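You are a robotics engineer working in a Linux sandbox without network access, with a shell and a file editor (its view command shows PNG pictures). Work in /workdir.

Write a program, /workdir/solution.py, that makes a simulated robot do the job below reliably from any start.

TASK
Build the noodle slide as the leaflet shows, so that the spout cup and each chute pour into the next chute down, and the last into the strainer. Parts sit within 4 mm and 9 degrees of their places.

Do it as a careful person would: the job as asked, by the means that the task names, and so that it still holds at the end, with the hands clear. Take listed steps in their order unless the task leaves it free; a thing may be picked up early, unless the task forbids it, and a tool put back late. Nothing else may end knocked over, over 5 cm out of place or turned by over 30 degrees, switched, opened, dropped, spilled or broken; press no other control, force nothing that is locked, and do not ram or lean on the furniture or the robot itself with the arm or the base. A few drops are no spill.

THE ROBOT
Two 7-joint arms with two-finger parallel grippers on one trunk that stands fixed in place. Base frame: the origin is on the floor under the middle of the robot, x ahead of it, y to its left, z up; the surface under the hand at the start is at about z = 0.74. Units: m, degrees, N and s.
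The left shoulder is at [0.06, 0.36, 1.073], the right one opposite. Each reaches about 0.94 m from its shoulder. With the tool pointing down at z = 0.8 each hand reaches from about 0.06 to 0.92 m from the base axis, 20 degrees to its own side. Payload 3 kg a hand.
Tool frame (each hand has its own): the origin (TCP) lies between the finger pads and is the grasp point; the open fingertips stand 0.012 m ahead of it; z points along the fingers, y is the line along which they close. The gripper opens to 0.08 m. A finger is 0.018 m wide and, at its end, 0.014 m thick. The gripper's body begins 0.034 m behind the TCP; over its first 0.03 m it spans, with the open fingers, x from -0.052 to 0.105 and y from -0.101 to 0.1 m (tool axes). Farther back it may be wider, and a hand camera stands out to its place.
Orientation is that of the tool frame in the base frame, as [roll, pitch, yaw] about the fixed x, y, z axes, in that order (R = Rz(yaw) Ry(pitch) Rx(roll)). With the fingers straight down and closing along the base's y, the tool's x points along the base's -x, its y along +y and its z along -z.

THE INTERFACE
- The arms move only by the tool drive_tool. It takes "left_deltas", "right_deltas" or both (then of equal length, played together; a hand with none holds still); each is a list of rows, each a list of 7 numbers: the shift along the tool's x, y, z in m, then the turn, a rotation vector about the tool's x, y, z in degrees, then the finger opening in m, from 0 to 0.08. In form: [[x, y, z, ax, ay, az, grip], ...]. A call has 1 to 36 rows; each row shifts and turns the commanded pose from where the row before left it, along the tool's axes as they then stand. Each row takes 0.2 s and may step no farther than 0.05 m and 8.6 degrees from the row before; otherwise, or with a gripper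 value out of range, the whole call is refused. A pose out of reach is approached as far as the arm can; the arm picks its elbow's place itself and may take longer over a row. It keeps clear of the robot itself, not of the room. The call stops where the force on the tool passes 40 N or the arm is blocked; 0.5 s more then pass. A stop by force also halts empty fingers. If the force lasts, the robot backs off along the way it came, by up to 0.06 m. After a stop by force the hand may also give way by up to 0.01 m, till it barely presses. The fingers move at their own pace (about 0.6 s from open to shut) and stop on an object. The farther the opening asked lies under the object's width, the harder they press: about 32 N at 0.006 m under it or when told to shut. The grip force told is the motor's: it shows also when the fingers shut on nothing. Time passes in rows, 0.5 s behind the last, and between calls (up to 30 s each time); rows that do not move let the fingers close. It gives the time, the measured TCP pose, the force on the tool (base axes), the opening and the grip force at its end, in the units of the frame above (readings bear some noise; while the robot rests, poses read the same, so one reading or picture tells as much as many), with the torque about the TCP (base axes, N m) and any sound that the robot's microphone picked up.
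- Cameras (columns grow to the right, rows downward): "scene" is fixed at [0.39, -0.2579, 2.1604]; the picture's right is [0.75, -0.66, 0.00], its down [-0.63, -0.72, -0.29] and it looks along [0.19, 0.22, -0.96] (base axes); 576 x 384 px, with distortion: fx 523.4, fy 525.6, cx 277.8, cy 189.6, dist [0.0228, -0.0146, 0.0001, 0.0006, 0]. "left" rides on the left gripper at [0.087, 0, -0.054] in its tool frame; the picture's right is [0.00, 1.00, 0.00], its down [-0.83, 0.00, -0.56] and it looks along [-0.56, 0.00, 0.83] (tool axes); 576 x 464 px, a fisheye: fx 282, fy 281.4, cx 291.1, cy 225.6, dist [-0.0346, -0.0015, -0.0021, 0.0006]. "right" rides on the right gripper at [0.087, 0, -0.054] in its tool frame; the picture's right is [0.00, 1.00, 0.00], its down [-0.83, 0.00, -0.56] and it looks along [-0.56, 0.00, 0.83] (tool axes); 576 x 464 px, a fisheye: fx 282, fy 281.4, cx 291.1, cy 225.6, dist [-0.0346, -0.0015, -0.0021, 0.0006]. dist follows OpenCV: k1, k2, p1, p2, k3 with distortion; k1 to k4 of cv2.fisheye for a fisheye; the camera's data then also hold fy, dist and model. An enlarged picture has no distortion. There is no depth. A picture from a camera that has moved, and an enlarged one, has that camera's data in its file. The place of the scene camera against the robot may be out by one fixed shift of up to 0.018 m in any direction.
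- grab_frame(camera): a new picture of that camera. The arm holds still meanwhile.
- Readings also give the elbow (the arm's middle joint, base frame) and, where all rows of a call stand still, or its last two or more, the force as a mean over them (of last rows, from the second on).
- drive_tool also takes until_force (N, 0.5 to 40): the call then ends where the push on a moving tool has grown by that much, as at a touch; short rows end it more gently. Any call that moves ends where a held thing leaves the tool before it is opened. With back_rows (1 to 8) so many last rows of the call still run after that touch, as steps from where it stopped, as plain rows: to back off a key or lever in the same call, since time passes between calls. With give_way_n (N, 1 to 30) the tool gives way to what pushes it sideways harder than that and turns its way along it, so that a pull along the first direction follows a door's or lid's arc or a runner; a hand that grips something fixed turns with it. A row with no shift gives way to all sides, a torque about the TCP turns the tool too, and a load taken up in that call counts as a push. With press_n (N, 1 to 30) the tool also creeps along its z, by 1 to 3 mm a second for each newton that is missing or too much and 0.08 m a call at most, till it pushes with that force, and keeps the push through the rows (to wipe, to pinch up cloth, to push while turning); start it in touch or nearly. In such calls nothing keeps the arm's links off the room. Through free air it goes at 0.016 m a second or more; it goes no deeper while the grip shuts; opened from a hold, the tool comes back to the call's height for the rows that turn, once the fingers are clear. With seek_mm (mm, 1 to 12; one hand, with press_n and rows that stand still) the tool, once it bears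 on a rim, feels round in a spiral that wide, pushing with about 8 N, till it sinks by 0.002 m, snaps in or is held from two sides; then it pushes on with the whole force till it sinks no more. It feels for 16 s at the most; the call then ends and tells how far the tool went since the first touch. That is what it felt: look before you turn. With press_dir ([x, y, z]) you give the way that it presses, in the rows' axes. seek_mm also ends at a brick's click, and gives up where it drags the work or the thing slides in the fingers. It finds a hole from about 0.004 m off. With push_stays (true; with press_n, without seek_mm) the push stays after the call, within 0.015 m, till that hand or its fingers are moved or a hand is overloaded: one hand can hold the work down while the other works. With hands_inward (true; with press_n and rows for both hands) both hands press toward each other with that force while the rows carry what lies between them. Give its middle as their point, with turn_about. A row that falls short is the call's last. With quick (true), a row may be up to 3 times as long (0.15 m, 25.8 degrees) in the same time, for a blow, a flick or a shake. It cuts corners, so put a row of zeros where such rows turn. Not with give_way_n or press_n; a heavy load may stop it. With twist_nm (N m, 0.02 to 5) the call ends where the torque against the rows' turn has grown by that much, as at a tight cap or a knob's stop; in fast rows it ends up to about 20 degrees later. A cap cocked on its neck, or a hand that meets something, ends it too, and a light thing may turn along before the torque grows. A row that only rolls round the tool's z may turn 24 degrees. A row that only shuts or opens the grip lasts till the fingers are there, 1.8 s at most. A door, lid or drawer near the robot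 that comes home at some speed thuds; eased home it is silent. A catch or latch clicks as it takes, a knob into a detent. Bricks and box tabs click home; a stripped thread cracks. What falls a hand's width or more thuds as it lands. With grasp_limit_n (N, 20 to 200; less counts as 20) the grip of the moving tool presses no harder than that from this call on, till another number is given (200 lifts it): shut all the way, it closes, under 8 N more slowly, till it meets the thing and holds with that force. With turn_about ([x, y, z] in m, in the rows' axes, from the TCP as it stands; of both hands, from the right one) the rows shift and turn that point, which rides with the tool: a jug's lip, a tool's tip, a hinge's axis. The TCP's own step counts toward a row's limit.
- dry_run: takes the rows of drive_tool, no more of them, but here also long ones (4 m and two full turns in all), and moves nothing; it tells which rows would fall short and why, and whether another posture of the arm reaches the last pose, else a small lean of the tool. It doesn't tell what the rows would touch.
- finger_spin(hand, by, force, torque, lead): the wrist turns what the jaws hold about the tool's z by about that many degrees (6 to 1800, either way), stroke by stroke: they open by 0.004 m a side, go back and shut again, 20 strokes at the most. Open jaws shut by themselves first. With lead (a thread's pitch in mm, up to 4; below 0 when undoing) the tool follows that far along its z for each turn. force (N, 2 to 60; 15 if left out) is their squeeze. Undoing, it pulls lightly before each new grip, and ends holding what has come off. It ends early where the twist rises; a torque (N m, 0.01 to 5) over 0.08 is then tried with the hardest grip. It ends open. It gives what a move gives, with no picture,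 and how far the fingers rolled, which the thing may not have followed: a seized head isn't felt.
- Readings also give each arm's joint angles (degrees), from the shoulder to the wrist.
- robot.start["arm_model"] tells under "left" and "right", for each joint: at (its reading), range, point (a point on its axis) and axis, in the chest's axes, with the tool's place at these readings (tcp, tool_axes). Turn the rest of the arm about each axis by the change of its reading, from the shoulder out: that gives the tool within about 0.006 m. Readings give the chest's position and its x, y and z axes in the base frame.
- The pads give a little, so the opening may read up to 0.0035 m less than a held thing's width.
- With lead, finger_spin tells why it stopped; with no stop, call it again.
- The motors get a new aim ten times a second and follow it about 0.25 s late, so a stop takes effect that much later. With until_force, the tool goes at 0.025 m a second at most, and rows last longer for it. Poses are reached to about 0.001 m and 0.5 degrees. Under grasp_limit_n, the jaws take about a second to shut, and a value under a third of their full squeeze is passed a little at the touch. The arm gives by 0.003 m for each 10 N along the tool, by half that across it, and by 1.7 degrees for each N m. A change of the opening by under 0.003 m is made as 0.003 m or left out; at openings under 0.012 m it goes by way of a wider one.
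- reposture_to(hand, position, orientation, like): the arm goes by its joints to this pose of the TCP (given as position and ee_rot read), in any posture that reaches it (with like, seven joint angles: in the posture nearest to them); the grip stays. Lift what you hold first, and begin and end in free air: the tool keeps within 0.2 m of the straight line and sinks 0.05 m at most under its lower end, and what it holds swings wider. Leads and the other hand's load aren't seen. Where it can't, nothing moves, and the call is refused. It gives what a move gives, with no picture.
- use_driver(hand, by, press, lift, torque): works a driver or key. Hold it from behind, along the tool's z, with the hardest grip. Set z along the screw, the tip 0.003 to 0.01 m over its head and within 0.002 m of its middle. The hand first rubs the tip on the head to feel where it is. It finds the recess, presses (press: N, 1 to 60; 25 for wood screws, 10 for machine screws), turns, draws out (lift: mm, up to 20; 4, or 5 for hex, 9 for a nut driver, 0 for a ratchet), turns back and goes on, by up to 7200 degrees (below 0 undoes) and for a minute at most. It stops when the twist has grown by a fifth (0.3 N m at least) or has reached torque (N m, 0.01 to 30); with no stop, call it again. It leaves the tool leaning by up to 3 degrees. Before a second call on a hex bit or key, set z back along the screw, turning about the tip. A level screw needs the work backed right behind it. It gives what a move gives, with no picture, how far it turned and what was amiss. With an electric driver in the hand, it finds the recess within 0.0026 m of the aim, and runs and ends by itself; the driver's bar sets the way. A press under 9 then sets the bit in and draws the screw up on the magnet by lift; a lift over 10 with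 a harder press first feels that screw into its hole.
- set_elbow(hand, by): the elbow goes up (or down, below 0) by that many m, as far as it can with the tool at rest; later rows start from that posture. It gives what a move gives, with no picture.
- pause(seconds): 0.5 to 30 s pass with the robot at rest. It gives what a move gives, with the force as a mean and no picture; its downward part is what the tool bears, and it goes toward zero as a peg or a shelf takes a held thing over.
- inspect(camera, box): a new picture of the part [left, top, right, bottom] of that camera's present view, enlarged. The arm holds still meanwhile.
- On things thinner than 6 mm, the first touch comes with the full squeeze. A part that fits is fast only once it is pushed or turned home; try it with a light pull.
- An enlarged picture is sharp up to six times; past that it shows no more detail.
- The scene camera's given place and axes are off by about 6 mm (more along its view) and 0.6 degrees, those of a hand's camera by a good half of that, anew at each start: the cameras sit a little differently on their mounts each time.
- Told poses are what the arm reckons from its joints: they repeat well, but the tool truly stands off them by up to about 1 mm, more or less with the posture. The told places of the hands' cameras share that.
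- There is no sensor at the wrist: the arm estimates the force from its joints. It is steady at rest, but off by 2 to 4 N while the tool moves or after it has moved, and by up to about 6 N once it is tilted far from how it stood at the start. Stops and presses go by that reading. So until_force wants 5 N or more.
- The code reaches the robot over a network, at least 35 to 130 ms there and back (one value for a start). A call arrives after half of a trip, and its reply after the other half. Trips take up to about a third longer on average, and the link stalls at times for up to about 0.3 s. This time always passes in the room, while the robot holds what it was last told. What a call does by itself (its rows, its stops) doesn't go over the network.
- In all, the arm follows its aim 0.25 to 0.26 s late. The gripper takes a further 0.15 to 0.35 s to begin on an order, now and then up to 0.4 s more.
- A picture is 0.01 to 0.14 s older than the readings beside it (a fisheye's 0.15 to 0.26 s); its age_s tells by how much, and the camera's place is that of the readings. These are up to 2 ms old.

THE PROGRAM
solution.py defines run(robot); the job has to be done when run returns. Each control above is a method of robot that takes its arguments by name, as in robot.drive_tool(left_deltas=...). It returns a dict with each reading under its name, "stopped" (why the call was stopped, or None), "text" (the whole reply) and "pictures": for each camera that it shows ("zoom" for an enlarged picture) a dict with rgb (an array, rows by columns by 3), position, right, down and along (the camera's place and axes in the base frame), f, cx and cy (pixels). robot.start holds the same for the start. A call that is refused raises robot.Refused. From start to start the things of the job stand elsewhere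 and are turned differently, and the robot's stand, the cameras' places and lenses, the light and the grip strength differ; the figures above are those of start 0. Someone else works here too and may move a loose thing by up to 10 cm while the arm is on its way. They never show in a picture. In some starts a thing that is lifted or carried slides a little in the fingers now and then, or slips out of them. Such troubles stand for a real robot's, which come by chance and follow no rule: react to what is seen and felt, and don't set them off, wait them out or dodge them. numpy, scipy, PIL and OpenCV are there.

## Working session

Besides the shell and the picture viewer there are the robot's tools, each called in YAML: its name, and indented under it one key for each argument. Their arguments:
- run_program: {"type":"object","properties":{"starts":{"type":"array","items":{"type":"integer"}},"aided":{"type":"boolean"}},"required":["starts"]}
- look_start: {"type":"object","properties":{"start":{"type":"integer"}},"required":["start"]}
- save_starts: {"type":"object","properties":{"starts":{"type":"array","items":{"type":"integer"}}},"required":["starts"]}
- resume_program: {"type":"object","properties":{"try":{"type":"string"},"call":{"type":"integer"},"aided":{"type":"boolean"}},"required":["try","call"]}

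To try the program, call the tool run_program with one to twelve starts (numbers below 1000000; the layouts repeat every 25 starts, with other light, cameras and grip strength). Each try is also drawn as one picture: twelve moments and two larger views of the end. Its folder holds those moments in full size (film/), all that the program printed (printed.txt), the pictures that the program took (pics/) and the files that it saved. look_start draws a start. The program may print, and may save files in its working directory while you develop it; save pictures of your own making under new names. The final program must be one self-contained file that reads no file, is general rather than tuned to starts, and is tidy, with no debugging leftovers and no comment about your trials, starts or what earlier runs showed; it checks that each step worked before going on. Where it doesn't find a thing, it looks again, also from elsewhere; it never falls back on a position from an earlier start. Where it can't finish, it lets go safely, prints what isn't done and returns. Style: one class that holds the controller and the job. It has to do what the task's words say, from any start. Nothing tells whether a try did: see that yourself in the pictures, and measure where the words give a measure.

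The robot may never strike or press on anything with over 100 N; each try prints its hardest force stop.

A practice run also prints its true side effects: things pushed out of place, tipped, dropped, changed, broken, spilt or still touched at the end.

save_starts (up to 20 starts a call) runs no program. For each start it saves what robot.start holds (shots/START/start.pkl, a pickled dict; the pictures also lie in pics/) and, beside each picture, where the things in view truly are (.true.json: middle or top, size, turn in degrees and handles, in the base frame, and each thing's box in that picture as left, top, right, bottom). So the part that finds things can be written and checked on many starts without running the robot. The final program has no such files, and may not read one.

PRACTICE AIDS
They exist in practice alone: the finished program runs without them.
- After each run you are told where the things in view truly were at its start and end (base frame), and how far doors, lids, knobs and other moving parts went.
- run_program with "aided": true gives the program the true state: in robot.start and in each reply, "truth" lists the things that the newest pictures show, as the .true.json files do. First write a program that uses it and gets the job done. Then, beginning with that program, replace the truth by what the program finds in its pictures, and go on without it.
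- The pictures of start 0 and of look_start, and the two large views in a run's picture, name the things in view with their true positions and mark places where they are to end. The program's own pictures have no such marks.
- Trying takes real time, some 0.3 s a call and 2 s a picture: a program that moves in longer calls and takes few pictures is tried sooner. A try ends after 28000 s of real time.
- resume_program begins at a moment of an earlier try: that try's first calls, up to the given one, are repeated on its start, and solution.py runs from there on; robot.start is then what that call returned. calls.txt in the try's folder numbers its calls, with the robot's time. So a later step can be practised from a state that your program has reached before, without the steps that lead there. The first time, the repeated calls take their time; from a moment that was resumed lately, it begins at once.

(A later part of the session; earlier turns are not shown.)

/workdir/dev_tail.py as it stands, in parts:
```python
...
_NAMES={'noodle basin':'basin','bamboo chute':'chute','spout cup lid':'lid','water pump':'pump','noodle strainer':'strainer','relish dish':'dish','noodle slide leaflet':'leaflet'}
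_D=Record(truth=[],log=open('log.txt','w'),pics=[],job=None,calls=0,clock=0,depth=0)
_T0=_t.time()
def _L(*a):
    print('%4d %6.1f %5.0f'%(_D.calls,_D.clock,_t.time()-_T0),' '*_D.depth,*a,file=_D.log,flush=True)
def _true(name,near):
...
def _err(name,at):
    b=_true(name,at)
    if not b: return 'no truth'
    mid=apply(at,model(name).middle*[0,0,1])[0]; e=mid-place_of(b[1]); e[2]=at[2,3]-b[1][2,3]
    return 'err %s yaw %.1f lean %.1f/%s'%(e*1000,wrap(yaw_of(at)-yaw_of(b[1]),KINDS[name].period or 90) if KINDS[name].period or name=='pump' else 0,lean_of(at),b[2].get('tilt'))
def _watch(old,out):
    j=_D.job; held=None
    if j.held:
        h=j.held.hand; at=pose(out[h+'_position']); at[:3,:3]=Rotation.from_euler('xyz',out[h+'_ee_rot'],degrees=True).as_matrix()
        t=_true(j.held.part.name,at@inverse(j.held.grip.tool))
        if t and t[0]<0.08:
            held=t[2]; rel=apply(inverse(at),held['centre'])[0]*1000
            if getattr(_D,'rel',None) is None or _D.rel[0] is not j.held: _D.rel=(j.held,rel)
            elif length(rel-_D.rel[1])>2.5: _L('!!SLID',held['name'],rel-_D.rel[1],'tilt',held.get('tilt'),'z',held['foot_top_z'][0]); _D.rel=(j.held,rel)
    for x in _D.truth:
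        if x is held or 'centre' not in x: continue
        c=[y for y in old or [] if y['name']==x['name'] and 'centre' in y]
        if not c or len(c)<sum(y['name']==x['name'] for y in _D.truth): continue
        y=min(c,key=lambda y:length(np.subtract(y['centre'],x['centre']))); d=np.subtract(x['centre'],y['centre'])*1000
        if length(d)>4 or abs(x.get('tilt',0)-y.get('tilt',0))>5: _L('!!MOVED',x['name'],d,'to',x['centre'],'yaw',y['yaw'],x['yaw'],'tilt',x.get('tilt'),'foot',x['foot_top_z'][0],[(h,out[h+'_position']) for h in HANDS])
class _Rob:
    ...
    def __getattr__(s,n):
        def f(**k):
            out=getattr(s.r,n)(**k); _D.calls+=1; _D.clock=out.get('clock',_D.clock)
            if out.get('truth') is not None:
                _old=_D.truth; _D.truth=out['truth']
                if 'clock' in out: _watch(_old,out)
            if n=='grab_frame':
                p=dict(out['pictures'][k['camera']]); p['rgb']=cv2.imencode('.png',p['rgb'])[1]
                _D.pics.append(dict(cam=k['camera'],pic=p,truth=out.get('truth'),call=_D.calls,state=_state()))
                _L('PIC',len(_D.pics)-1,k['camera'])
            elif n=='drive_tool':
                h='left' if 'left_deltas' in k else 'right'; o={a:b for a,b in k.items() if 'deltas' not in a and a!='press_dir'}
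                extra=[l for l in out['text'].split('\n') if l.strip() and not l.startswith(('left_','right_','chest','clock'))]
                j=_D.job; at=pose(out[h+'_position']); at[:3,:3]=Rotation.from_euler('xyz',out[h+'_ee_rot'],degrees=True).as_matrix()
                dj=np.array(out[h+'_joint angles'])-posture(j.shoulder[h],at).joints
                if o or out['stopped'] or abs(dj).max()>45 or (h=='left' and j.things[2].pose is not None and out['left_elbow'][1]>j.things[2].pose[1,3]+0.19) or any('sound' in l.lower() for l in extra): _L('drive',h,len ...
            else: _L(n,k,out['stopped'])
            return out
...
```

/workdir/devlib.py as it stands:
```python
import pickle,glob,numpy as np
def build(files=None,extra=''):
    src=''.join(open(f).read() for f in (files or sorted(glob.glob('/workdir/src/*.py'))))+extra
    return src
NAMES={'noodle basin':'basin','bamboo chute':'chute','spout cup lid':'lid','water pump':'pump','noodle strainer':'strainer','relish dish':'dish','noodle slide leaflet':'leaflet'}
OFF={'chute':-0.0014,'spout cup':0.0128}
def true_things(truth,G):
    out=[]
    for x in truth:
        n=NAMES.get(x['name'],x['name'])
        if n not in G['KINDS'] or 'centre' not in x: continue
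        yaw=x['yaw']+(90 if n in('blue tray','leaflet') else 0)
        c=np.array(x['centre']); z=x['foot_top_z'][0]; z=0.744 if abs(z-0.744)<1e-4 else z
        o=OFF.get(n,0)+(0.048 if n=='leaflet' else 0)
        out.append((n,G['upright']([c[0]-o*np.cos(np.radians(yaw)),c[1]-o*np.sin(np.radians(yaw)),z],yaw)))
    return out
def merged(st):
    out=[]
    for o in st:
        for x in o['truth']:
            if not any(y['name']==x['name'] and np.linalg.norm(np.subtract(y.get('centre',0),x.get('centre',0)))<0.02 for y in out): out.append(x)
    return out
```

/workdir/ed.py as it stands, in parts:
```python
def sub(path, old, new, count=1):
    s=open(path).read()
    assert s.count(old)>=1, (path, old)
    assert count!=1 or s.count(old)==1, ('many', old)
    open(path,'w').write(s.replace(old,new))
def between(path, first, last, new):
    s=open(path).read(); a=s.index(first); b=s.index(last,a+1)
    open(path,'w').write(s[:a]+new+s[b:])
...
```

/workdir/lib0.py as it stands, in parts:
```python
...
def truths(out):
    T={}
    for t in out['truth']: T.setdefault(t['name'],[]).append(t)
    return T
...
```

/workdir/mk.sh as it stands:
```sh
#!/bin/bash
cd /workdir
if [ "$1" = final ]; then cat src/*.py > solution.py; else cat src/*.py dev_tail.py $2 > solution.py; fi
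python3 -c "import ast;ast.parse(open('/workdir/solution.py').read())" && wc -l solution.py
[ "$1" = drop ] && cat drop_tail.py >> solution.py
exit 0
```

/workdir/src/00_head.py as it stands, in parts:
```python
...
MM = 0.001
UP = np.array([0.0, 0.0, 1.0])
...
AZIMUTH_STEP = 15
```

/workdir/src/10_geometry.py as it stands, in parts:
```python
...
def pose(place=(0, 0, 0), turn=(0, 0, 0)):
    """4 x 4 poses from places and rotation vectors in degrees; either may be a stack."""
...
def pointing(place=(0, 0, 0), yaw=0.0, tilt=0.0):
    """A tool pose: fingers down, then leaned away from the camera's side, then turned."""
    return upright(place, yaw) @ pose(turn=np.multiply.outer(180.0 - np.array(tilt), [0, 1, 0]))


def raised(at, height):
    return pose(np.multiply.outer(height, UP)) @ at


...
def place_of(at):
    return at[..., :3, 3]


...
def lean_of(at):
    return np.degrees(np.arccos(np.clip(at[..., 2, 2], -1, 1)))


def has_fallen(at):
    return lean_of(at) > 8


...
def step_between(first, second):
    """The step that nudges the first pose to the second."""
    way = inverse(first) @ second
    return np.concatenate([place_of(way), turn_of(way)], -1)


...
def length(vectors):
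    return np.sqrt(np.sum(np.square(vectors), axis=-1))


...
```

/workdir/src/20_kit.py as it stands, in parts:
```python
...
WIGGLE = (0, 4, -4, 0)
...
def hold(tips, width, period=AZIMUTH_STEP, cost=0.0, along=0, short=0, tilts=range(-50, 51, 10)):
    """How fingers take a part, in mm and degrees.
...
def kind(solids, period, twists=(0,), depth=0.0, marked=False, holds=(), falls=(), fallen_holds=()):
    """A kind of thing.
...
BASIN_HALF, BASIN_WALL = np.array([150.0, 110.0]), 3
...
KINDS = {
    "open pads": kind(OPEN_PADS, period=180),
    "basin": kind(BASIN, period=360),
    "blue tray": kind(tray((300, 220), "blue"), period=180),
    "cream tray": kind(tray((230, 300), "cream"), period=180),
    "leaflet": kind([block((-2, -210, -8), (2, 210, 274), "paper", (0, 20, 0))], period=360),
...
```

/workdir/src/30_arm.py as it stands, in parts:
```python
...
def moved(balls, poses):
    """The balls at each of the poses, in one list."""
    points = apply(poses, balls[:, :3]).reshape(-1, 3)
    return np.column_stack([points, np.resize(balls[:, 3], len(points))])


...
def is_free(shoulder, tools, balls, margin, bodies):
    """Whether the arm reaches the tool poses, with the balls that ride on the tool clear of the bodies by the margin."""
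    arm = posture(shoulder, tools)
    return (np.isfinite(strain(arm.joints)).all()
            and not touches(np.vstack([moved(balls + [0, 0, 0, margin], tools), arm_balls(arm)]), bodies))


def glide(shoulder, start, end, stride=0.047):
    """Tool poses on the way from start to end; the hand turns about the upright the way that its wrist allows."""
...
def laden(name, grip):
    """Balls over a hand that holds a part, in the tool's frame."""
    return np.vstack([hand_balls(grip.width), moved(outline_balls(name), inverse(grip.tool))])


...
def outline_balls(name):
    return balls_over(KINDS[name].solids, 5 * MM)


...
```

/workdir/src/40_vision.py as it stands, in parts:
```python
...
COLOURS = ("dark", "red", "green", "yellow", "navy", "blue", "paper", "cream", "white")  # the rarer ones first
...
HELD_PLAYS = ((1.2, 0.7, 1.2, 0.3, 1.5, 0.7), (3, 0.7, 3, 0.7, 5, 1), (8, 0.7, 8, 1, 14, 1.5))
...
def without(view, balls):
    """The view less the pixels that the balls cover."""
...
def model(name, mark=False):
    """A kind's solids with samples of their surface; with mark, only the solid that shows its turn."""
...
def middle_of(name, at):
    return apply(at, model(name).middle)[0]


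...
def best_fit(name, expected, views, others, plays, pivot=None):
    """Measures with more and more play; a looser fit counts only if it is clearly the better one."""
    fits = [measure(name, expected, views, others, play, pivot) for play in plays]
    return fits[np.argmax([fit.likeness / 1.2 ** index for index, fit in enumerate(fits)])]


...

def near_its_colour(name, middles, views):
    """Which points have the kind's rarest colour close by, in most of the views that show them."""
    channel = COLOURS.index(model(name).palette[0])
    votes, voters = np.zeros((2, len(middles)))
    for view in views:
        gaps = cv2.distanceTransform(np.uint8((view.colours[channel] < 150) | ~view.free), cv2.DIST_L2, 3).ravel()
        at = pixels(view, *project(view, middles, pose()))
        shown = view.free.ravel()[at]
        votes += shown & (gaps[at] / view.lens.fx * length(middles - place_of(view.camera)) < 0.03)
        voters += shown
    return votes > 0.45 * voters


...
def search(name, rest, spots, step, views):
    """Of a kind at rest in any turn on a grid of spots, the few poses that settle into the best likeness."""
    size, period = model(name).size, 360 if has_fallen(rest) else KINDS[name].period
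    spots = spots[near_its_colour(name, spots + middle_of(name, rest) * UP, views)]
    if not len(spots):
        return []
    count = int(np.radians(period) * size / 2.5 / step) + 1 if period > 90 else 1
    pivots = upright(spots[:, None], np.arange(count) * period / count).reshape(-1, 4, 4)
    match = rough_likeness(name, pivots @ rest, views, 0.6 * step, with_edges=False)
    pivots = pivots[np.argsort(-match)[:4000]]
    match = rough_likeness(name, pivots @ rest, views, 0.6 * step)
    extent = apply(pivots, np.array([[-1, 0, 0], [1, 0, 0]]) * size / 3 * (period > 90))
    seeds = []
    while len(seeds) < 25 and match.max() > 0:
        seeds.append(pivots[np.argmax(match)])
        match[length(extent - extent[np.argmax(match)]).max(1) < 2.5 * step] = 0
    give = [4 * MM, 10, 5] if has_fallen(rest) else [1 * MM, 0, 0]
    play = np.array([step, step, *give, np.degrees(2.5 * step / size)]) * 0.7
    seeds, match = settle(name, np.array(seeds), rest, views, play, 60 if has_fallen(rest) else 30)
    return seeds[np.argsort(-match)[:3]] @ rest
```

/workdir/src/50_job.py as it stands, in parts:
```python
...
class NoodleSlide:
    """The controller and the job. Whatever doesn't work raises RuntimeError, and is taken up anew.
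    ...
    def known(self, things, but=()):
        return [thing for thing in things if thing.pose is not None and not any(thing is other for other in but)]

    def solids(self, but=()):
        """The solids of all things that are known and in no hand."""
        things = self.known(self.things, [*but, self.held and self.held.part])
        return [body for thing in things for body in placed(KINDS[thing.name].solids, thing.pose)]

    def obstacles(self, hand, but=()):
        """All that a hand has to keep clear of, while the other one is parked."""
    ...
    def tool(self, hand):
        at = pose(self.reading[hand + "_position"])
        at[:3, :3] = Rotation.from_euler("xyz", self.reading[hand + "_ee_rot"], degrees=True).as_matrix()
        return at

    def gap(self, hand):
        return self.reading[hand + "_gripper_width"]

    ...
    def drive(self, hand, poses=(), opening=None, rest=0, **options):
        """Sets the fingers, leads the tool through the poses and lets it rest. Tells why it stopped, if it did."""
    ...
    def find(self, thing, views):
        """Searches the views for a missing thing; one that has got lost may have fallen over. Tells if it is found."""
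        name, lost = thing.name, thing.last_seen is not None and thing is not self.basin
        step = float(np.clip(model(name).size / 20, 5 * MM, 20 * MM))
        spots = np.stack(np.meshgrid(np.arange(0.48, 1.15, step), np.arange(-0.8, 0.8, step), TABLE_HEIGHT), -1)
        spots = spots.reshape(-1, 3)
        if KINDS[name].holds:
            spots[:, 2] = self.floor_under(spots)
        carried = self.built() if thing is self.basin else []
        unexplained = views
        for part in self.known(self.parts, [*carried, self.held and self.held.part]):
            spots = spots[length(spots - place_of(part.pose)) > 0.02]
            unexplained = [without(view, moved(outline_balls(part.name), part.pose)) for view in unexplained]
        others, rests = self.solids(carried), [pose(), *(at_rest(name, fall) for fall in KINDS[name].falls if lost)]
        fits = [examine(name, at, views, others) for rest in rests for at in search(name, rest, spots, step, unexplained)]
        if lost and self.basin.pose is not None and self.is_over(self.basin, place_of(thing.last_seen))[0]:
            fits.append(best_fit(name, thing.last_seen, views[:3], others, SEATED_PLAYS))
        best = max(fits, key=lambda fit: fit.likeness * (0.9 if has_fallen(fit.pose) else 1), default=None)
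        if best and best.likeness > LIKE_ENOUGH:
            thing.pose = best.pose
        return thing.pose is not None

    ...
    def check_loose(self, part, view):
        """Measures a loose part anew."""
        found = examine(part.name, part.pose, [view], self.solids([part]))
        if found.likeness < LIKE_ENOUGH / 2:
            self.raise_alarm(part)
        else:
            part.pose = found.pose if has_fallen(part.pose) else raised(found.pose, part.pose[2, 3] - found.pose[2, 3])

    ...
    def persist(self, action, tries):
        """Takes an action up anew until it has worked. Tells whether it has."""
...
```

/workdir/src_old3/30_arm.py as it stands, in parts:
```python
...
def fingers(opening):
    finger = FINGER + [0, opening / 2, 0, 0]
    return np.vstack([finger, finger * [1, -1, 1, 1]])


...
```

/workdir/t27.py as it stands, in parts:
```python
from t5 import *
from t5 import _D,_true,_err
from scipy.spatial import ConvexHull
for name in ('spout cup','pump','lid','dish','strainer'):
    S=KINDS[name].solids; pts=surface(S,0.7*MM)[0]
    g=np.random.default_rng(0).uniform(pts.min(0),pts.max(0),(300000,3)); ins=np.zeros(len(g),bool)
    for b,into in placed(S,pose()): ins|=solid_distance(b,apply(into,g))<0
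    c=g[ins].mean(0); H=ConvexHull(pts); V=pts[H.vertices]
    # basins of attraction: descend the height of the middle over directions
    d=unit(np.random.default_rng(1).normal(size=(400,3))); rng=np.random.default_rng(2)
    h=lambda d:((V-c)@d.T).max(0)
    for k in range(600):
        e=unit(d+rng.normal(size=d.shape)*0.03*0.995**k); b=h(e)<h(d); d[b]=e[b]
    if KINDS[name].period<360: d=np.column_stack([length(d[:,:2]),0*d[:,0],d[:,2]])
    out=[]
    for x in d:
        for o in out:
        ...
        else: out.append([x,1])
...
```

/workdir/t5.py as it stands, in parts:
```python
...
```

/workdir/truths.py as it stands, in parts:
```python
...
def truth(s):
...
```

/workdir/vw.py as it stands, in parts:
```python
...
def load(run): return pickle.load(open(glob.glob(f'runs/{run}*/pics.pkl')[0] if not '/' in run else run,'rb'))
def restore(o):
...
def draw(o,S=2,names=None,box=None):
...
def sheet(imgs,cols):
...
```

```bash
cd /workdir && sed -i "s/for name in ('chute','spout cup','shortest pillar','lid','dish','strainer')/for name in ('spout cup','pump','lid','dish','strainer')/; /^P=load/d; /^sheet/d" t27.py && python3 t27.py
```

```text
spout cup [ 0.55  0.01 25.88]
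   down [-0.  0. -1.] n 48 tilt 0.0 h 25.6
   down [ 0.37  0.93 -0.  ] n 38 tilt 89.7 h 26.6
   down [ 0. -0.  1.] n 38 tilt 180.0 h 36.5
   down [ 0.48 -0.72 -0.51] n 34 tilt 59.6 h 27.0
   down [ 0.37 -0.93 -0.  ] n 27 tilt 89.7 h 26.6
   down [ 0.48  0.72 -0.5 ] n 25 tilt 60.0 h 26.9
   down [-0.55  0.67 -0.5 ] n 11 tilt 60.0 h 27.4
   down [-0.71  0.71 -0.  ] n 11 tilt 89.7 h 27.2
pump [ 0.   -0.03 26.23]
   down [ 1.    0.   -0.01] n 293 tilt 89.6 h 22.2
   down [ 0. -0. -1.] n 64 tilt 0.0 h 25.8
   down [0. 0. 1.] n 43 tilt 180.0 h 28.7
lid [-0.02 -0.02  7.08]
   down [ 0.  0. -1.] n 261 tilt 0.0 h 7.1
   down [0.54 0.   0.84] n 126 tilt 147.0 h 18.3
   down [ 0. -0.  1.] n 13 tilt 180.0 h 17.0
dish [-0.01 -0.06 11.34]
   down [ 0.97  0.   -0.26] n 222 tilt 75.1 h 17.6
   down [ 0. -0. -1.] n 100 tilt 0.0 h 11.3
   down [0. 0. 1.] n 78 tilt 180.0 h 14.7
strainer [ 0.06 -0.03 17.46]
   down [ 0.98  0.   -0.21] n 227 tilt 78.1 h 25.6
   down [ 0. -0. -1.] n 100 tilt 0.0 h 17.0
   down [0. 0. 1.] n 73 tilt 180.0 h 22.9
```

```bash
cd /workdir && cat > e1.py <<'EOF'
from ed import *
between(K,'def hold(tips','def kind(solids','''def hold(tips, width, period=0, cost=0.0, along=0, short=0):
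    """How fingers take a part, in mm and degrees.

    Their tips are at this height and so far along its x, or stop short of there. They close along its y, or along
    a line that is whole periods on from there (0: any line).
    """
    return Record(tips=np.array([along, 0, tips]) * MM, width=width * MM, period=period, cost=cost, short=short * MM)


''')
EOF
cat ed.py; grep -n "fallen_holds\|tilts" src/*.py
```

```text
def sub(path, old, new, count=1):
    s=open(path).read()
    assert s.count(old)>=1, (path, old)
    assert count!=1 or s.count(old)==1, ('many', old)
    open(path,'w').write(s.replace(old,new))
def between(path, first, last, new):
    s=open(path).read(); a=s.index(first); b=s.index(last,a+1)
    open(path,'w').write(s[:a]+new+s[b:])
J='src/50_job.py'; K='src/20_kit.py'; A='src/30_arm.py'; V='src/40_vision.py'; G='src/10_geometry.py'; H='src/00_head.py'
src/20_kit.py:28:def hold(tips, width, period=AZIMUTH_STEP, cost=0.0, along=0, short=0, tilts=range(-50, 51, 10)):
src/20_kit.py:34:                  tilts=tilts)
src/20_kit.py:37:def kind(solids, period, twists=(0,), depth=0.0, marked=False, holds=(), falls=(), fallen_holds=()):
src/20_kit.py:44:                  fallen_holds=fallen_holds or holds)
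src/20_kit.py:52:                fallen_holds=[hold(share * height - 14, 26, 5, short / 2, short=short, tilts=across)
src/30_arm.py:149:    for way in KINDS[name].fallen_holds if fallen else KINDS[name].holds:
src/30_arm.py:150:        for tilt in way.tilts:
```

```bash
cd /workdir && cat >> e1.py <<'EOF'
sub(K,'''    across = (-90, -75, -60, -45, 45, 60, 75, 90)
''','')
sub(K,'hold(share * height - 14, 26, 5, short / 2, short=short, tilts=across)','hold(share * height - 14, 26, cost=short / 2, short=short)')
sub(K,'''twists=WIGGLE, depth=15 * MM, marked=True,
                      holds=[hold(44, 54)''','''twists=WIGGLE, depth=15 * MM, marked=True,
                      falls=[(0, -90, 0), (0, -60, 0)], holds=[hold(44, 54)''')
sub(K,'depth=6 * MM, holds=[hold(28, 62)]','depth=6 * MM, falls=[(0, 78, 0)], holds=[hold(28, 62)]')
sub(K,'depth=6 * MM, holds=[hold(14, 43)]','depth=6 * MM, falls=[(0, 75, 0)], holds=[hold(14, 43)]')
sub(K,'''twists=range(0, 91, 5), depth=15 * MM,
''','''twists=range(0, 91, 5), depth=15 * MM, falls=[(0, 90, 0)],
''')
sub(A,'''        for tilt in way.tilts:
''','''        azimuths = np.arange(0, 360, way.period or (5 if fallen else AZIMUTH_STEP))
        for tilt in range(-90, 91, 15) if fallen else range(-50, 51, 10):
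''')
sub(A,'pointing(way.tips + rise * UP, np.arange(0, 360, way.period), tilt)','pointing(way.tips + rise * UP, azimuths, tilt)')
sub(V,'(8, 0.7, 8, 1, 14, 1.5))','(8, 2, 8, 5, 14, 1.5))')
sub(J,'''        self.drive(hand, path @ grip, until_force=25)
''','''        for tool in path @ grip:
            if self.drive(hand, [tool], until_force=25) or self.gap(hand) > (BASIN_WALL + 1.5) * MM:
                break
''')
sub(J,'''        if length(place_of(self.basin.pose) - place_of(path[-1])) > 0.02:
''','''        miss = step_between(self.basin.pose, path[-1])
        if length(miss[:3]) > 0.02 or abs(miss[5]) > 10:
''')
sub(J,'''        self.slide_in_doubt = True
        self.check_loose(self.basin''','''        """Leads the basin along the path, but no farther than to where its wall twists between the fingers."""
        self.slide_in_doubt = True
        self.check_loose(self.basin''')
sub(J,'''        done = self.persist(self.survey, 3) and self.persist(self.draw_basin_near, 5) and self.persist(self.build, 20)
''','''        done = self.persist(self.survey, 3)
        if done:
            self.persist(self.draw_basin_near, 7)
            done = self.persist(self.build, 20)
''')
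EOF
python3 e1.py && sed -i "s/'w',out\[h+'_gripper_width'\]/'w',out[h+'_gripper_width'],'N',out[h+'_finger_force']/" dev_tail.py && cat > t30.py <<'EOF'
from vw import *
import time as _t
src=open("dev_tail.py").read()
exec(src[src.index('_NAMES='):src.index('def _watch')].replace("open('log.txt','w')","None"))
P=load('029_start106')
for idx in ((15,16),(17,18),(19,20),(15,16,17,18)):
    js=[restore(P[i]) for i in idx]; j=js[-1][0]; _D.truth=P[15]['truth']
    part=[p for p in j.parts if p.name=='pump'][0]; t0=_t.time()
    ex=examine
    def examine(n,at,v,o,ex=ex):
        m=ex(n,at,v,o); print('   ',round(m.likeness,2),place_of(m.pose)*1000,m.pose[:3,2]); return m
    r=j.find(part,[v for _,v in js]); examine=ex
    print(idx,r,r and (middle_of('pump',part.pose)*1000,part.pose[:3,2]),_t.time()-t0)
print([x for x in P[15]['truth'] if 'pump' in x['name']])
sheet([draw(P[i],1,['dish']) for i in (15,16,17,18,19,20)],3)
EOF
python3 t30.py
```

```text
(15, 16) False False 1.5070016384124756
(17, 18) False False 0.6106839179992676
(19, 20) False False 1.016932487487793
(15, 16, 17, 18) False False 1.7966949939727783
[{'name': 'water pump', 'centre': [0.705, -0.367, 0.766], 'size': [0.045, 0.045, 0.055], 'yaw': 99.0, 'tilt': 89, 'foot_top_z': [0.734, 0.798]}]
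```

```bash
cd /workdir && sed -i 's/^from vw import \*/from vw import *\nimport t5/; s/    def examine(n,at,v,o,ex=ex):/    def e2(n,at,v,o,ex=ex):/; s/    r=j.find(part,\[v for _,v in js\]); examine=ex/    t5.examine=e2; r=j.find(part,[v for _,v in js]); t5.examine=ex/' t30.py && python3 t30.py
```

```text
(15, 16) False False 1.4006257057189941
(17, 18) False False 0.5894732475280762
(19, 20) False False 0.8702669143676758
(15, 16, 17, 18) False False 1.3465702533721924
[{'name': 'water pump', 'centre': [0.705, -0.367, 0.766], 'size': [0.045, 0.045, 0.055], 'yaw': 99.0, 'tilt': 89, 'foot_top_z': [0.734, 0.798]}]
```

View /workdir/v/a.png

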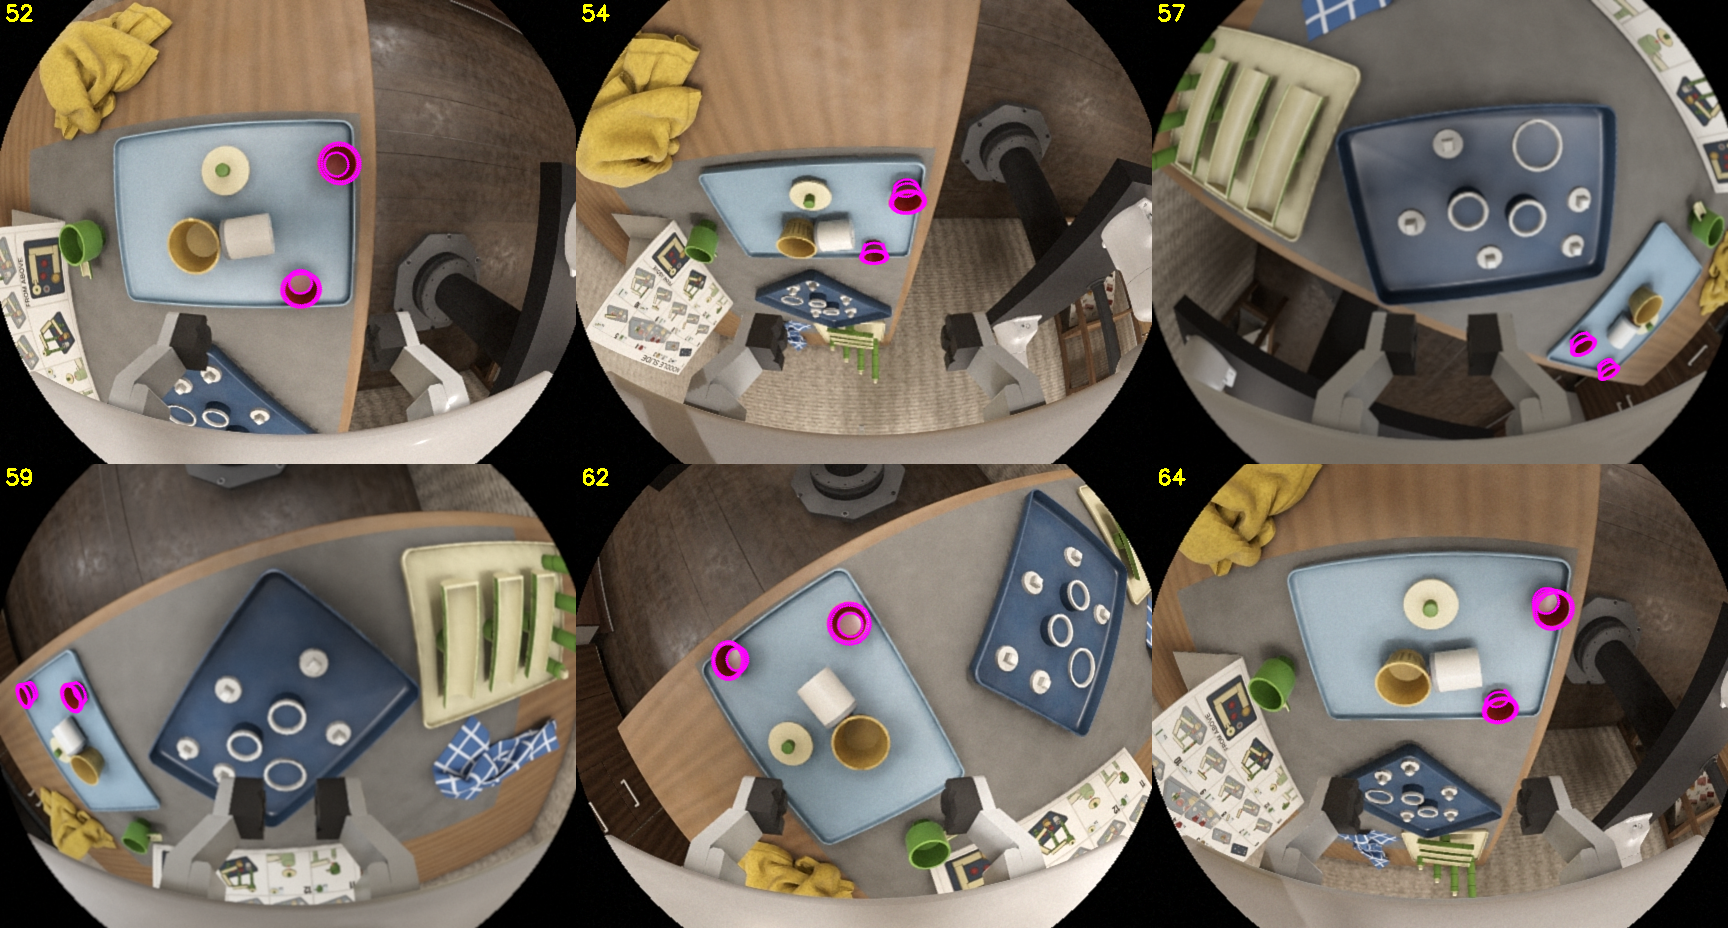

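```bash
cd /workdir && cat > e2.py <<'EOF'
from ed import *
between(V,'def near_its_colour','    votes, voters','''def near_colour(colour, middles, views):
    """Which points have the colour close by, in most of the views that show them."""
    channel = COLOURS.index(colour)
''')
sub(V,'''    spots = spots[near_its_colour(name, spots + middle_of(name, rest) * UP, views)]
''','''    colour = max(model(name).palette, key=list(model(name).colours).count) if has_fallen(rest) else model(name).palette[0]
    spots = spots[near_colour(colour, spots + middle_of(name, rest) * UP, views)]
''')
EOF
python3 e2.py; python3 t30.py; python3 -c "
from t5 import *
for n in KINDS: m=model(n); print(n,{c:int((m.colours==c).sum()) for c in m.palette})"
```

```text
(15, 16) True (array([1075.31,   -5.11,  754.68]), array([ 0.19,  0.98, -0.05])) 5.051068067550659
(17, 18) False False 3.426431894302368
(19, 20) True (array([ 704.15, -368.36,  766.45]), array([ 0.99,  0.15, -0.04])) 4.060391902923584
(15, 16, 17, 18) True (array([1070.67,  -12.82,  757.3 ]), array([ 0.2 ,  0.98, -0.04])) 8.253830909729004
[{'name': 'water pump', 'centre': [0.705, -0.367, 0.766], 'size': [0.045, 0.045, 0.055], 'yaw': 99.0, 'tilt': 89, 'foot_top_z': [0.734, 0.798]}]
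open pads {np.str_('dark'): 1038}
basin {np.str_('navy'): 12979, np.str_('white'): 1688}
blue tray {np.str_('blue'): 10222}
cream tray {np.str_('cream'): 10699}
leaflet {np.str_('paper'): 30240}
shortest pillar {np.str_('green'): 3756, np.str_('cream'): 957}
short pillar {np.str_('green'): 2630, np.str_('cream'): 328}
tall pillar {np.str_('green'): 1890, np.str_('cream'): 170}
tallest pillar {np.str_('green'): 1562, np.str_('cream'): 117}
chute {np.str_('green'): 1876, np.str_('cream'): 1495}
spout cup {np.str_('green'): 5891, np.str_('cream'): 178}
strainer {np.str_('yellow'): 6545}
dish {np.str_('red'): 6105}
pump {np.str_('red'): 249, np.str_('white'): 5463}
lid {np.str_('green'): 506, np.str_('cream'): 3712}
```

```bash
cd /workdir && cat > t30.py <<'EOF'
from t5 import *
import t5, time as _t
P=load('029_start106'); ex=examine
def e2(n,at,v,o):
    m=ex(n,at,v,o); print('   ',round(m.likeness,2),round(m.share,2),middle_of(n,m.pose)*1000,m.pose[:3,2]); return m
t5.examine=e2
for idx in ((15,16),(17,18),(19,20),(15,16,17,18)):
    js=[restore(P[i]) for i in idx]; j=js[-1][0]
    part=[p for p in j.parts if p.name=='pump'][0]; t0=_t.time()
    r=j.find(part,[v for _,v in js])
    print(idx,r,r and (middle_of('pump',part.pose)*1000,part.pose[:3,2]),_t.time()-t0)
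print(j.leaflet.pose, part.last_seen)
EOF
python3 t30.py
```

```text
(15, 16) True (array([1075.31,   -5.11,  754.68]), array([ 0.19,  0.98, -0.05])) 4.768599987030029
(17, 18) False False 3.4252099990844727
(19, 20) True (array([ 704.15, -368.36,  766.45]), array([ 0.99,  0.15, -0.04])) 3.6627309322357178
(15, 16, 17, 18) True (array([1070.67,  -12.82,  757.3 ]), array([ 0.2 ,  0.98, -0.04])) 9.722763299942017
[[ 0.99  0.13  0.    1.09]
 [-0.13  0.99  0.   -0.18]
 [-0.   -0.    1.    0.74]
 [ 0.    0.    0.    1.  ]] [[ 0.16 -0.99 -0.    0.66]
 [ 0.99  0.16 -0.   -0.38]
 [ 0.   -0.    1.    0.79]
 [ 0.    0.    0.    1.  ]]
```

```bash
cd /workdir && sed -i 's/^import t5,/import vw,/; s/^t5.examine/vw.examine/' t30.py && python3 t30.py
```

```text
    0.09 0.7 [1022.47 -330.01  765.46] [-0.  0.  1.]
    0.05 0.7 [1027.   -317.78  768.23] [-0.  0.  1.]
    0.07 0.65 [1031.37 -310.27  767.62] [ 0. -0.  1.]
    0.26 1.0 [ 705.78 -367.53  766.53] [0.99 0.15 0.01]
    0.29 0.56 [1075.31   -5.11  754.68] [ 0.19  0.98 -0.05]
    0.28 0.59 [1072.72  -10.34  756.19] [ 0.21  0.98 -0.06]
(15, 16) True (array([1075.31,   -5.11,  754.68]), array([ 0.19,  0.98, -0.05])) 4.9217565059661865
    0.09 0.47 [1045.39 -161.08  768.24] [-0.  0.  1.]
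    0.1 0.43 [1041.91 -204.49  768.65] [0. 0. 1.]
    0.09 0.48 [1040.52 -192.13  767.29] [-0. -0.  1.]
    0.16 0.55 [1052.89 -134.62  758.2 ] [-0.18 -0.98  0.06]
    0.13 0.43 [1063.91 -136.13  763.75] [ 1.   -0.04 -0.05]
    0.12 0.43 [1062.93 -135.68  765.  ] [ 1.   -0.03  0.01]
(17, 18) False False 3.624349355697632
    0.05 0.6 [1024.48 -332.7   766.13] [-0. -0.  1.]
    0.04 0.81 [1008.62 -338.48  770.22] [-0.  0.  1.]
    0.06 0.64 [1020.26 -339.42  767.38] [0. 0. 1.]
    0.31 1.0 [ 704.15 -368.36  766.45] [ 0.99  0.15 -0.04]
    0.08 1.0 [ 711.04 -367.36  766.82] [0.99 0.14 0.05]
    0.27 0.57 [1076.18    2.41  753.89] [ 0.16  0.99 -0.  ]
(19, 20) True (array([ 704.15, -368.36,  766.45]), array([ 0.99,  0.15, -0.04])) 4.380052089691162
    0.1 0.68 [1024.91 -328.72  764.88] [-0. -0.  1.]
    0.09 0.71 [1022.78 -329.85  766.75] [-0. -0.  1.]
    0.09 0.74 [1019.98 -330.03  768.06] [-0. -0.  1.]
    0.26 0.61 [1070.67  -12.82  757.3 ] [ 0.2   0.98 -0.04]
    0.23 0.66 [1065.03  -24.38  761.45] [ 0.19  0.98 -0.05]
    0.25 0.59 [1072.63   -9.24  755.77] [ 0.21  0.98 -0.05]
(15, 16, 17, 18) True (array([1070.67,  -12.82,  757.3 ]), array([ 0.2 ,  0.98, -0.04])) 8.925021171569824
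[[ 0.99  0.13  0.    1.09]
 [-0.13  0.99  0.   -0.18]
 [-0.   -0.    1.    0.74]
 [ 0.    0.    0.    1.  ]] [[ 0.16 -0.99 -0.    0.66]
 [ 0.99  0.16 -0.   -0.38]
 [ 0.   -0.    1.    0.79]
 [ 0.    0.    0.    1.  ]]
```

```bash
cd /workdir && grep -h "find ('leaflet'" runs/02*/log.txt | sed 's/.*(\[//; s/\].*//' | awk -F, '{printf "%.2f %.2f\n",$1,$2}' | sort | uniq -c | tr '\n' ';'; echo; python3 - <<'EOF'
import truths
for s in range(25):
    T=truths.truth(s)
    print(s,[(x['name'][:8],x['centre'][:2]) for x in T if 'centre' in x and x['centre'][0]>0.9],end=' | ')
EOF
```

```text
      2 1.01 -0.08;      1 1.01 -0.12;      1 1.01 0.13;      2 1.02 -0.11;      1 1.02 -0.12;      1 1.02 -0.20;      1 1.02 0.00;      2 1.02 0.13;      4 1.03 -0.06;      1 1.03 -0.19;      2 1.03 -0.20;      1 1.03 0.01;      1 1.04 -0.00;      1 1.04 -0.03;      3 1.04 -0.06;      1 1.04 -0.10;      2 1.04 0.01;      3 1.04 0.02;      1 1.04 0.06;      1 1.07 0.00;      2 1.08 -0.04;      1 1.08 -0.05;      4 1.08 -0.07;      2 1.08 -0.08;      1 1.08 -0.10;      2 1.08 0.00;      1 1.09 -0.09;      5 1.09 -0.14;      3 1.09 -0.18;
0 [] | 1 [] | 2 [] | 3 [] | 4 [] | 5 [] | 6 [('spout cu', [0.934, -0.348]), ('water pu', [0.939, -0.443]), ('tea towe', [0.946, 0.333])] | 7 [] | 8 [] | 9 [] | 10 [('water pu', [0.934, -0.513])] | 11 [('spout cu', [0.932, -0.296]), ('water pu', [0.923, -0.463])] | 12 [] | 13 [] | 14 [] | 15 [] | 16 [] | 17 [] | 18 [('spout cu', [0.94, -0.25])] | 19 [] | 20 [('spout cu', [0.925, -0.288])] | 21 [('spout cu', [0.911, -0.198])] | 22 [] | 23 [] | 24 [] | 
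```

```bash
cd /workdir && cat > e3.py <<'EOF'
from ed import *
sub(J,'''        for part in self.known(self.parts, [*carried, self.held and self.held.part]):
            spots = spots[length(spots - place_of(part.pose)) > 0.02]
            unexplained = [without(view, moved(outline_balls(part.name), part.pose)) for view in unexplained]
''','''        for other in self.known(self.parts + [self.leaflet] * lost, [*carried, self.held and self.held.part]):
            spots = spots[length(spots - place_of(other.pose)) > 0.02]
            unexplained = [without(view, moved(outline_balls(other.name), other.pose)) for view in unexplained]
''')
EOF
python3 e3.py; python3 t30.py | head -32
```

```text
    0.01 0.95 [ 610.94 -299.33  770.98] [ 0. -0.  1.]
    0.01 0.83 [ 607.17 -273.98  768.24] [-0. -0.  1.]
    0.0 0.96 [ 612.08 -252.11  769.3 ] [-0. -0.  1.]
    0.26 1.0 [ 705.79 -367.51  766.5 ] [0.99 0.15 0.01]
    0.26 1.0 [ 705.79 -367.51  766.5 ] [0.99 0.15 0.01]
    0.26 1.0 [ 705.78 -367.53  766.53] [0.99 0.15 0.01]
(15, 16) True (array([ 705.79, -367.51,  766.5 ]), array([0.99, 0.15, 0.01])) 3.7880144119262695
    0.08 1.0 [ 621.58 -227.71  763.05] [-0.81 -0.54 -0.23]
    0.09 1.0 [ 598.61 -216.4   766.89] [ 0.   -0.99 -0.11]
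    0.09 1.0 [ 598.28 -159.11  762.29] [-0.   -0.99 -0.11]
(17, 18) False False 3.3744239807128906
    0.02 0.93 [ 631.49 -305.11  771.18] [ 0. -0.  1.]
    0.04 0.93 [ 637.42 -305.5   770.89] [0. 0. 1.]
    0.02 0.94 [ 631.87 -302.99  772.37] [ 0. -0.  1.]
    0.31 1.0 [ 704.17 -368.33  766.42] [ 0.99  0.16 -0.04]
    0.31 1.0 [ 704.14 -368.36  766.44] [ 0.99  0.15 -0.03]
    0.31 1.0 [ 704.19 -368.35  766.44] [ 0.99  0.16 -0.03]
(19, 20) True (array([ 704.17, -368.33,  766.42]), array([ 0.99,  0.16, -0.04])) 3.442392587661743
    0.03 0.94 [ 646.05 -283.41  772.67] [-0.  0.  1.]
    0.05 1.0 [ 648.21 -260.09  767.68] [ 0. -0.  1.]
    0.02 0.92 [ 638.61 -287.24  769.87] [0. 0. 1.]
    0.14 1.0 [ 705.66 -367.73  766.98] [0.99 0.15 0.02]
    0.14 1.0 [ 705.66 -367.79  767.  ] [0.99 0.15 0.02]
    0.14 1.0 [ 705.66 -367.74  767.02] [0.99 0.15 0.02]
(15, 16, 17, 18) False False 8.541664600372314
[[ 0.99  0.13  0.    1.09]
 [-0.13  0.99  0.   -0.18]
 [-0.   -0.    1.    0.74]
 [ 0.    0.    0.    1.  ]] [[ 0.16 -0.99 -0.    0.66]
 [ 0.99  0.16 -0.   -0.38]
 [ 0.   -0.    1.    0.79]
 [ 0.    0.    0.    1.  ]]
```

```bash
cd /workdir && cat > drop_tail.py <<'EOF'
_DROPS=[{'pump':52,'spout cup':50},{'strainer':62,'dish':62},{'spout cup':45,'dish':65},{'strainer':65,'pump':55}]
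_fetch0=NoodleSlide.fetch
def _fetch1(self):
    _fetch0(self)
    if not hasattr(_D,'drops'): _D.drops=dict(_DROPS[int(abs(self.robot.start['left_position'][0])*1e4)%4]); _L('##DROPS',_D.drops)
    n=self.held.part.name; h=self.held.hand
    if n in _D.drops and self.setbacks==0:
        a=_D.drops.pop(n); tool=self.tool(h)
        goals=[raised(tool@pose(turn=(0,s*a,0)),0.0) for s in (1,-1)]
        goals=[g for g in goals if is_free(self.shoulder[h],glide(self.shoulder[h],tool,g),laden(n,self.held.grip),3*MM,self.obstacles(h))]
        if not goals: _L('##NO DROP',n); return
        goal=min(goals,key=lambda g:abs(180-lean_of(g)))
        self.drive(h,[goal],rest=2)
        w=float(min(self.held.grip.width+0.015,0.08)); _L('##DROP',n,a)
        up=(0.04*UP@goal[:3,:3]).tolist()
        self.robot.r.drive_tool(**{h+'_deltas':[[0,0,0,0,0,0,w],[0,0,0,0,0,0,w],[0,0,0,0,0,0,w],[*up,0,0,0,w],[0,0,0,0,0,0,0.0]]})
        self.drive(h,rest=1)
NoodleSlide.fetch=_fetch1
EOF
./mk.sh; cat > t31.py <<'EOF'
# held-fit regression: old against new loosest play
from t5 import *
from t5 import _D,_true,_err
import vw
OLD=((1.2, 0.7, 1.2, 0.3, 1.5, 0.7), (3, 0.7, 3, 0.7, 5, 1), (8, 0.7, 8, 1, 14, 1.5))
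for run in sys.argv[1:]:
  P=load(run)
  for i,o in enumerate(P):
    st=pickle.loads(o['state'])
    if not st['held'] or o['cam']!=st['held'].hand: continue
    j,v=restore(o); _D.truth=o['truth']; part=j.held.part
    a=best_fit(part.name,part.pose,[v],j.solids(),OLD,v.tool); b=best_fit(part.name,part.pose,[v],j.solids(),HELD_PLAYS,v.tool)
    t=_true(part.name,part.pose)
    if not np.allclose(a.pose,b.pose) or (t and t[2].get('tilt',0)>2): print(run,o['call'],part.name,'old %.2f'%a.likeness,_err(part.name,a.pose),'new %.2f'%b.likeness,_err(part.name,b.pose))
EOF
(python3 t31.py 029_start117 029_start22 029_start110 029_start111 027_start22 027_start7 > /tmp/a.txt & python3 t31.py 029_start118 029_start121 029_start135 027_start13 027_start105 028_start22 > /tmp/b.txt; wait); cat /tmp/a.txt /tmp/b.txt
```

```text
1758 solution.py
029_start117 71 strainer old 0.38 err [-2.18  0.25  5.27] yaw 0.0 lean 1.9/5 new 0.38 err [-2.18  0.25  5.27] yaw 0.0 lean 1.9/5
029_start117 84 strainer old 0.40 err [-1.94  0.67  5.3 ] yaw 0.0 lean 0.5/5 new 0.40 err [-1.94  0.67  5.3 ] yaw 0.0 lean 0.5/5
029_start117 97 strainer old 0.40 err [-1.92 -0.03  5.14] yaw 0.0 lean 0.5/4 new 0.40 err [-1.92 -0.03  5.14] yaw 0.0 lean 0.5/4
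029_start117 110 strainer old 0.45 err [-0.69 -0.69  4.54] yaw 0.0 lean 0.3/5 new 0.45 err [-0.69 -0.69  4.54] yaw 0.0 lean 0.3/5
029_start117 121 strainer old 0.33 err [-0.74  1.78  5.12] yaw 0.0 lean 0.7/5 new 0.60 err [-0.19  0.71  3.32] yaw 0.0 lean 5.4/5
029_start117 134 strainer old 0.36 err [-1.97  1.35  5.43] yaw 0.0 lean 0.9/6 new 0.60 err [-0.82  0.78  3.89] yaw 0.0 lean 5.6/6
029_start117 147 strainer old 0.38 err [-1.87  0.85  5.98] yaw 0.0 lean 0.8/5 new 0.38 err [-1.87  0.85  5.98] yaw 0.0 lean 0.8/5
029_start117 160 strainer old 0.37 err [1.12 0.34 5.45] yaw 0.0 lean 1.3/5 new 0.61 err [-0.05  0.81  4.14] yaw 0.0 lean 5.3/5
029_start117 304 lid old 0.55 err [-0.2   0.35  1.94] yaw 0.0 lean 3.3/4 new 0.55 err [-0.2   0.35  1.94] yaw 0.0 lean 3.3/4
027_start22 67 strainer old 0.44 err [-0.71 -1.66  1.62] yaw 0.0 lean 0.9/4 new 0.44 err [-0.71 -1.66  1.62] yaw 0.0 lean 0.9/4
027_start105 201 chute old 0.26 err [-1.83 -0.59  2.91] yaw -0.1 lean 2.4/4 new 0.26 err [-1.83 -0.59  2.91] yaw -0.1 lean 2.4/4Traceback (most recent call last):
  File "/workdir/t31.py", line 7, in <module>
    P=load(run)
  File "/workdir/vw.py", line 5, in load
    def load(run): return pickle.load(open(glob.glob(f'runs/{run}*/pics.pkl')[0] if not '/' in run else run,'rb'))
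                                           ~~~~~~~~~~~~~~~~~~~~~~~~~~~~~~~~~~^^^
IndexError: list index out of range
```

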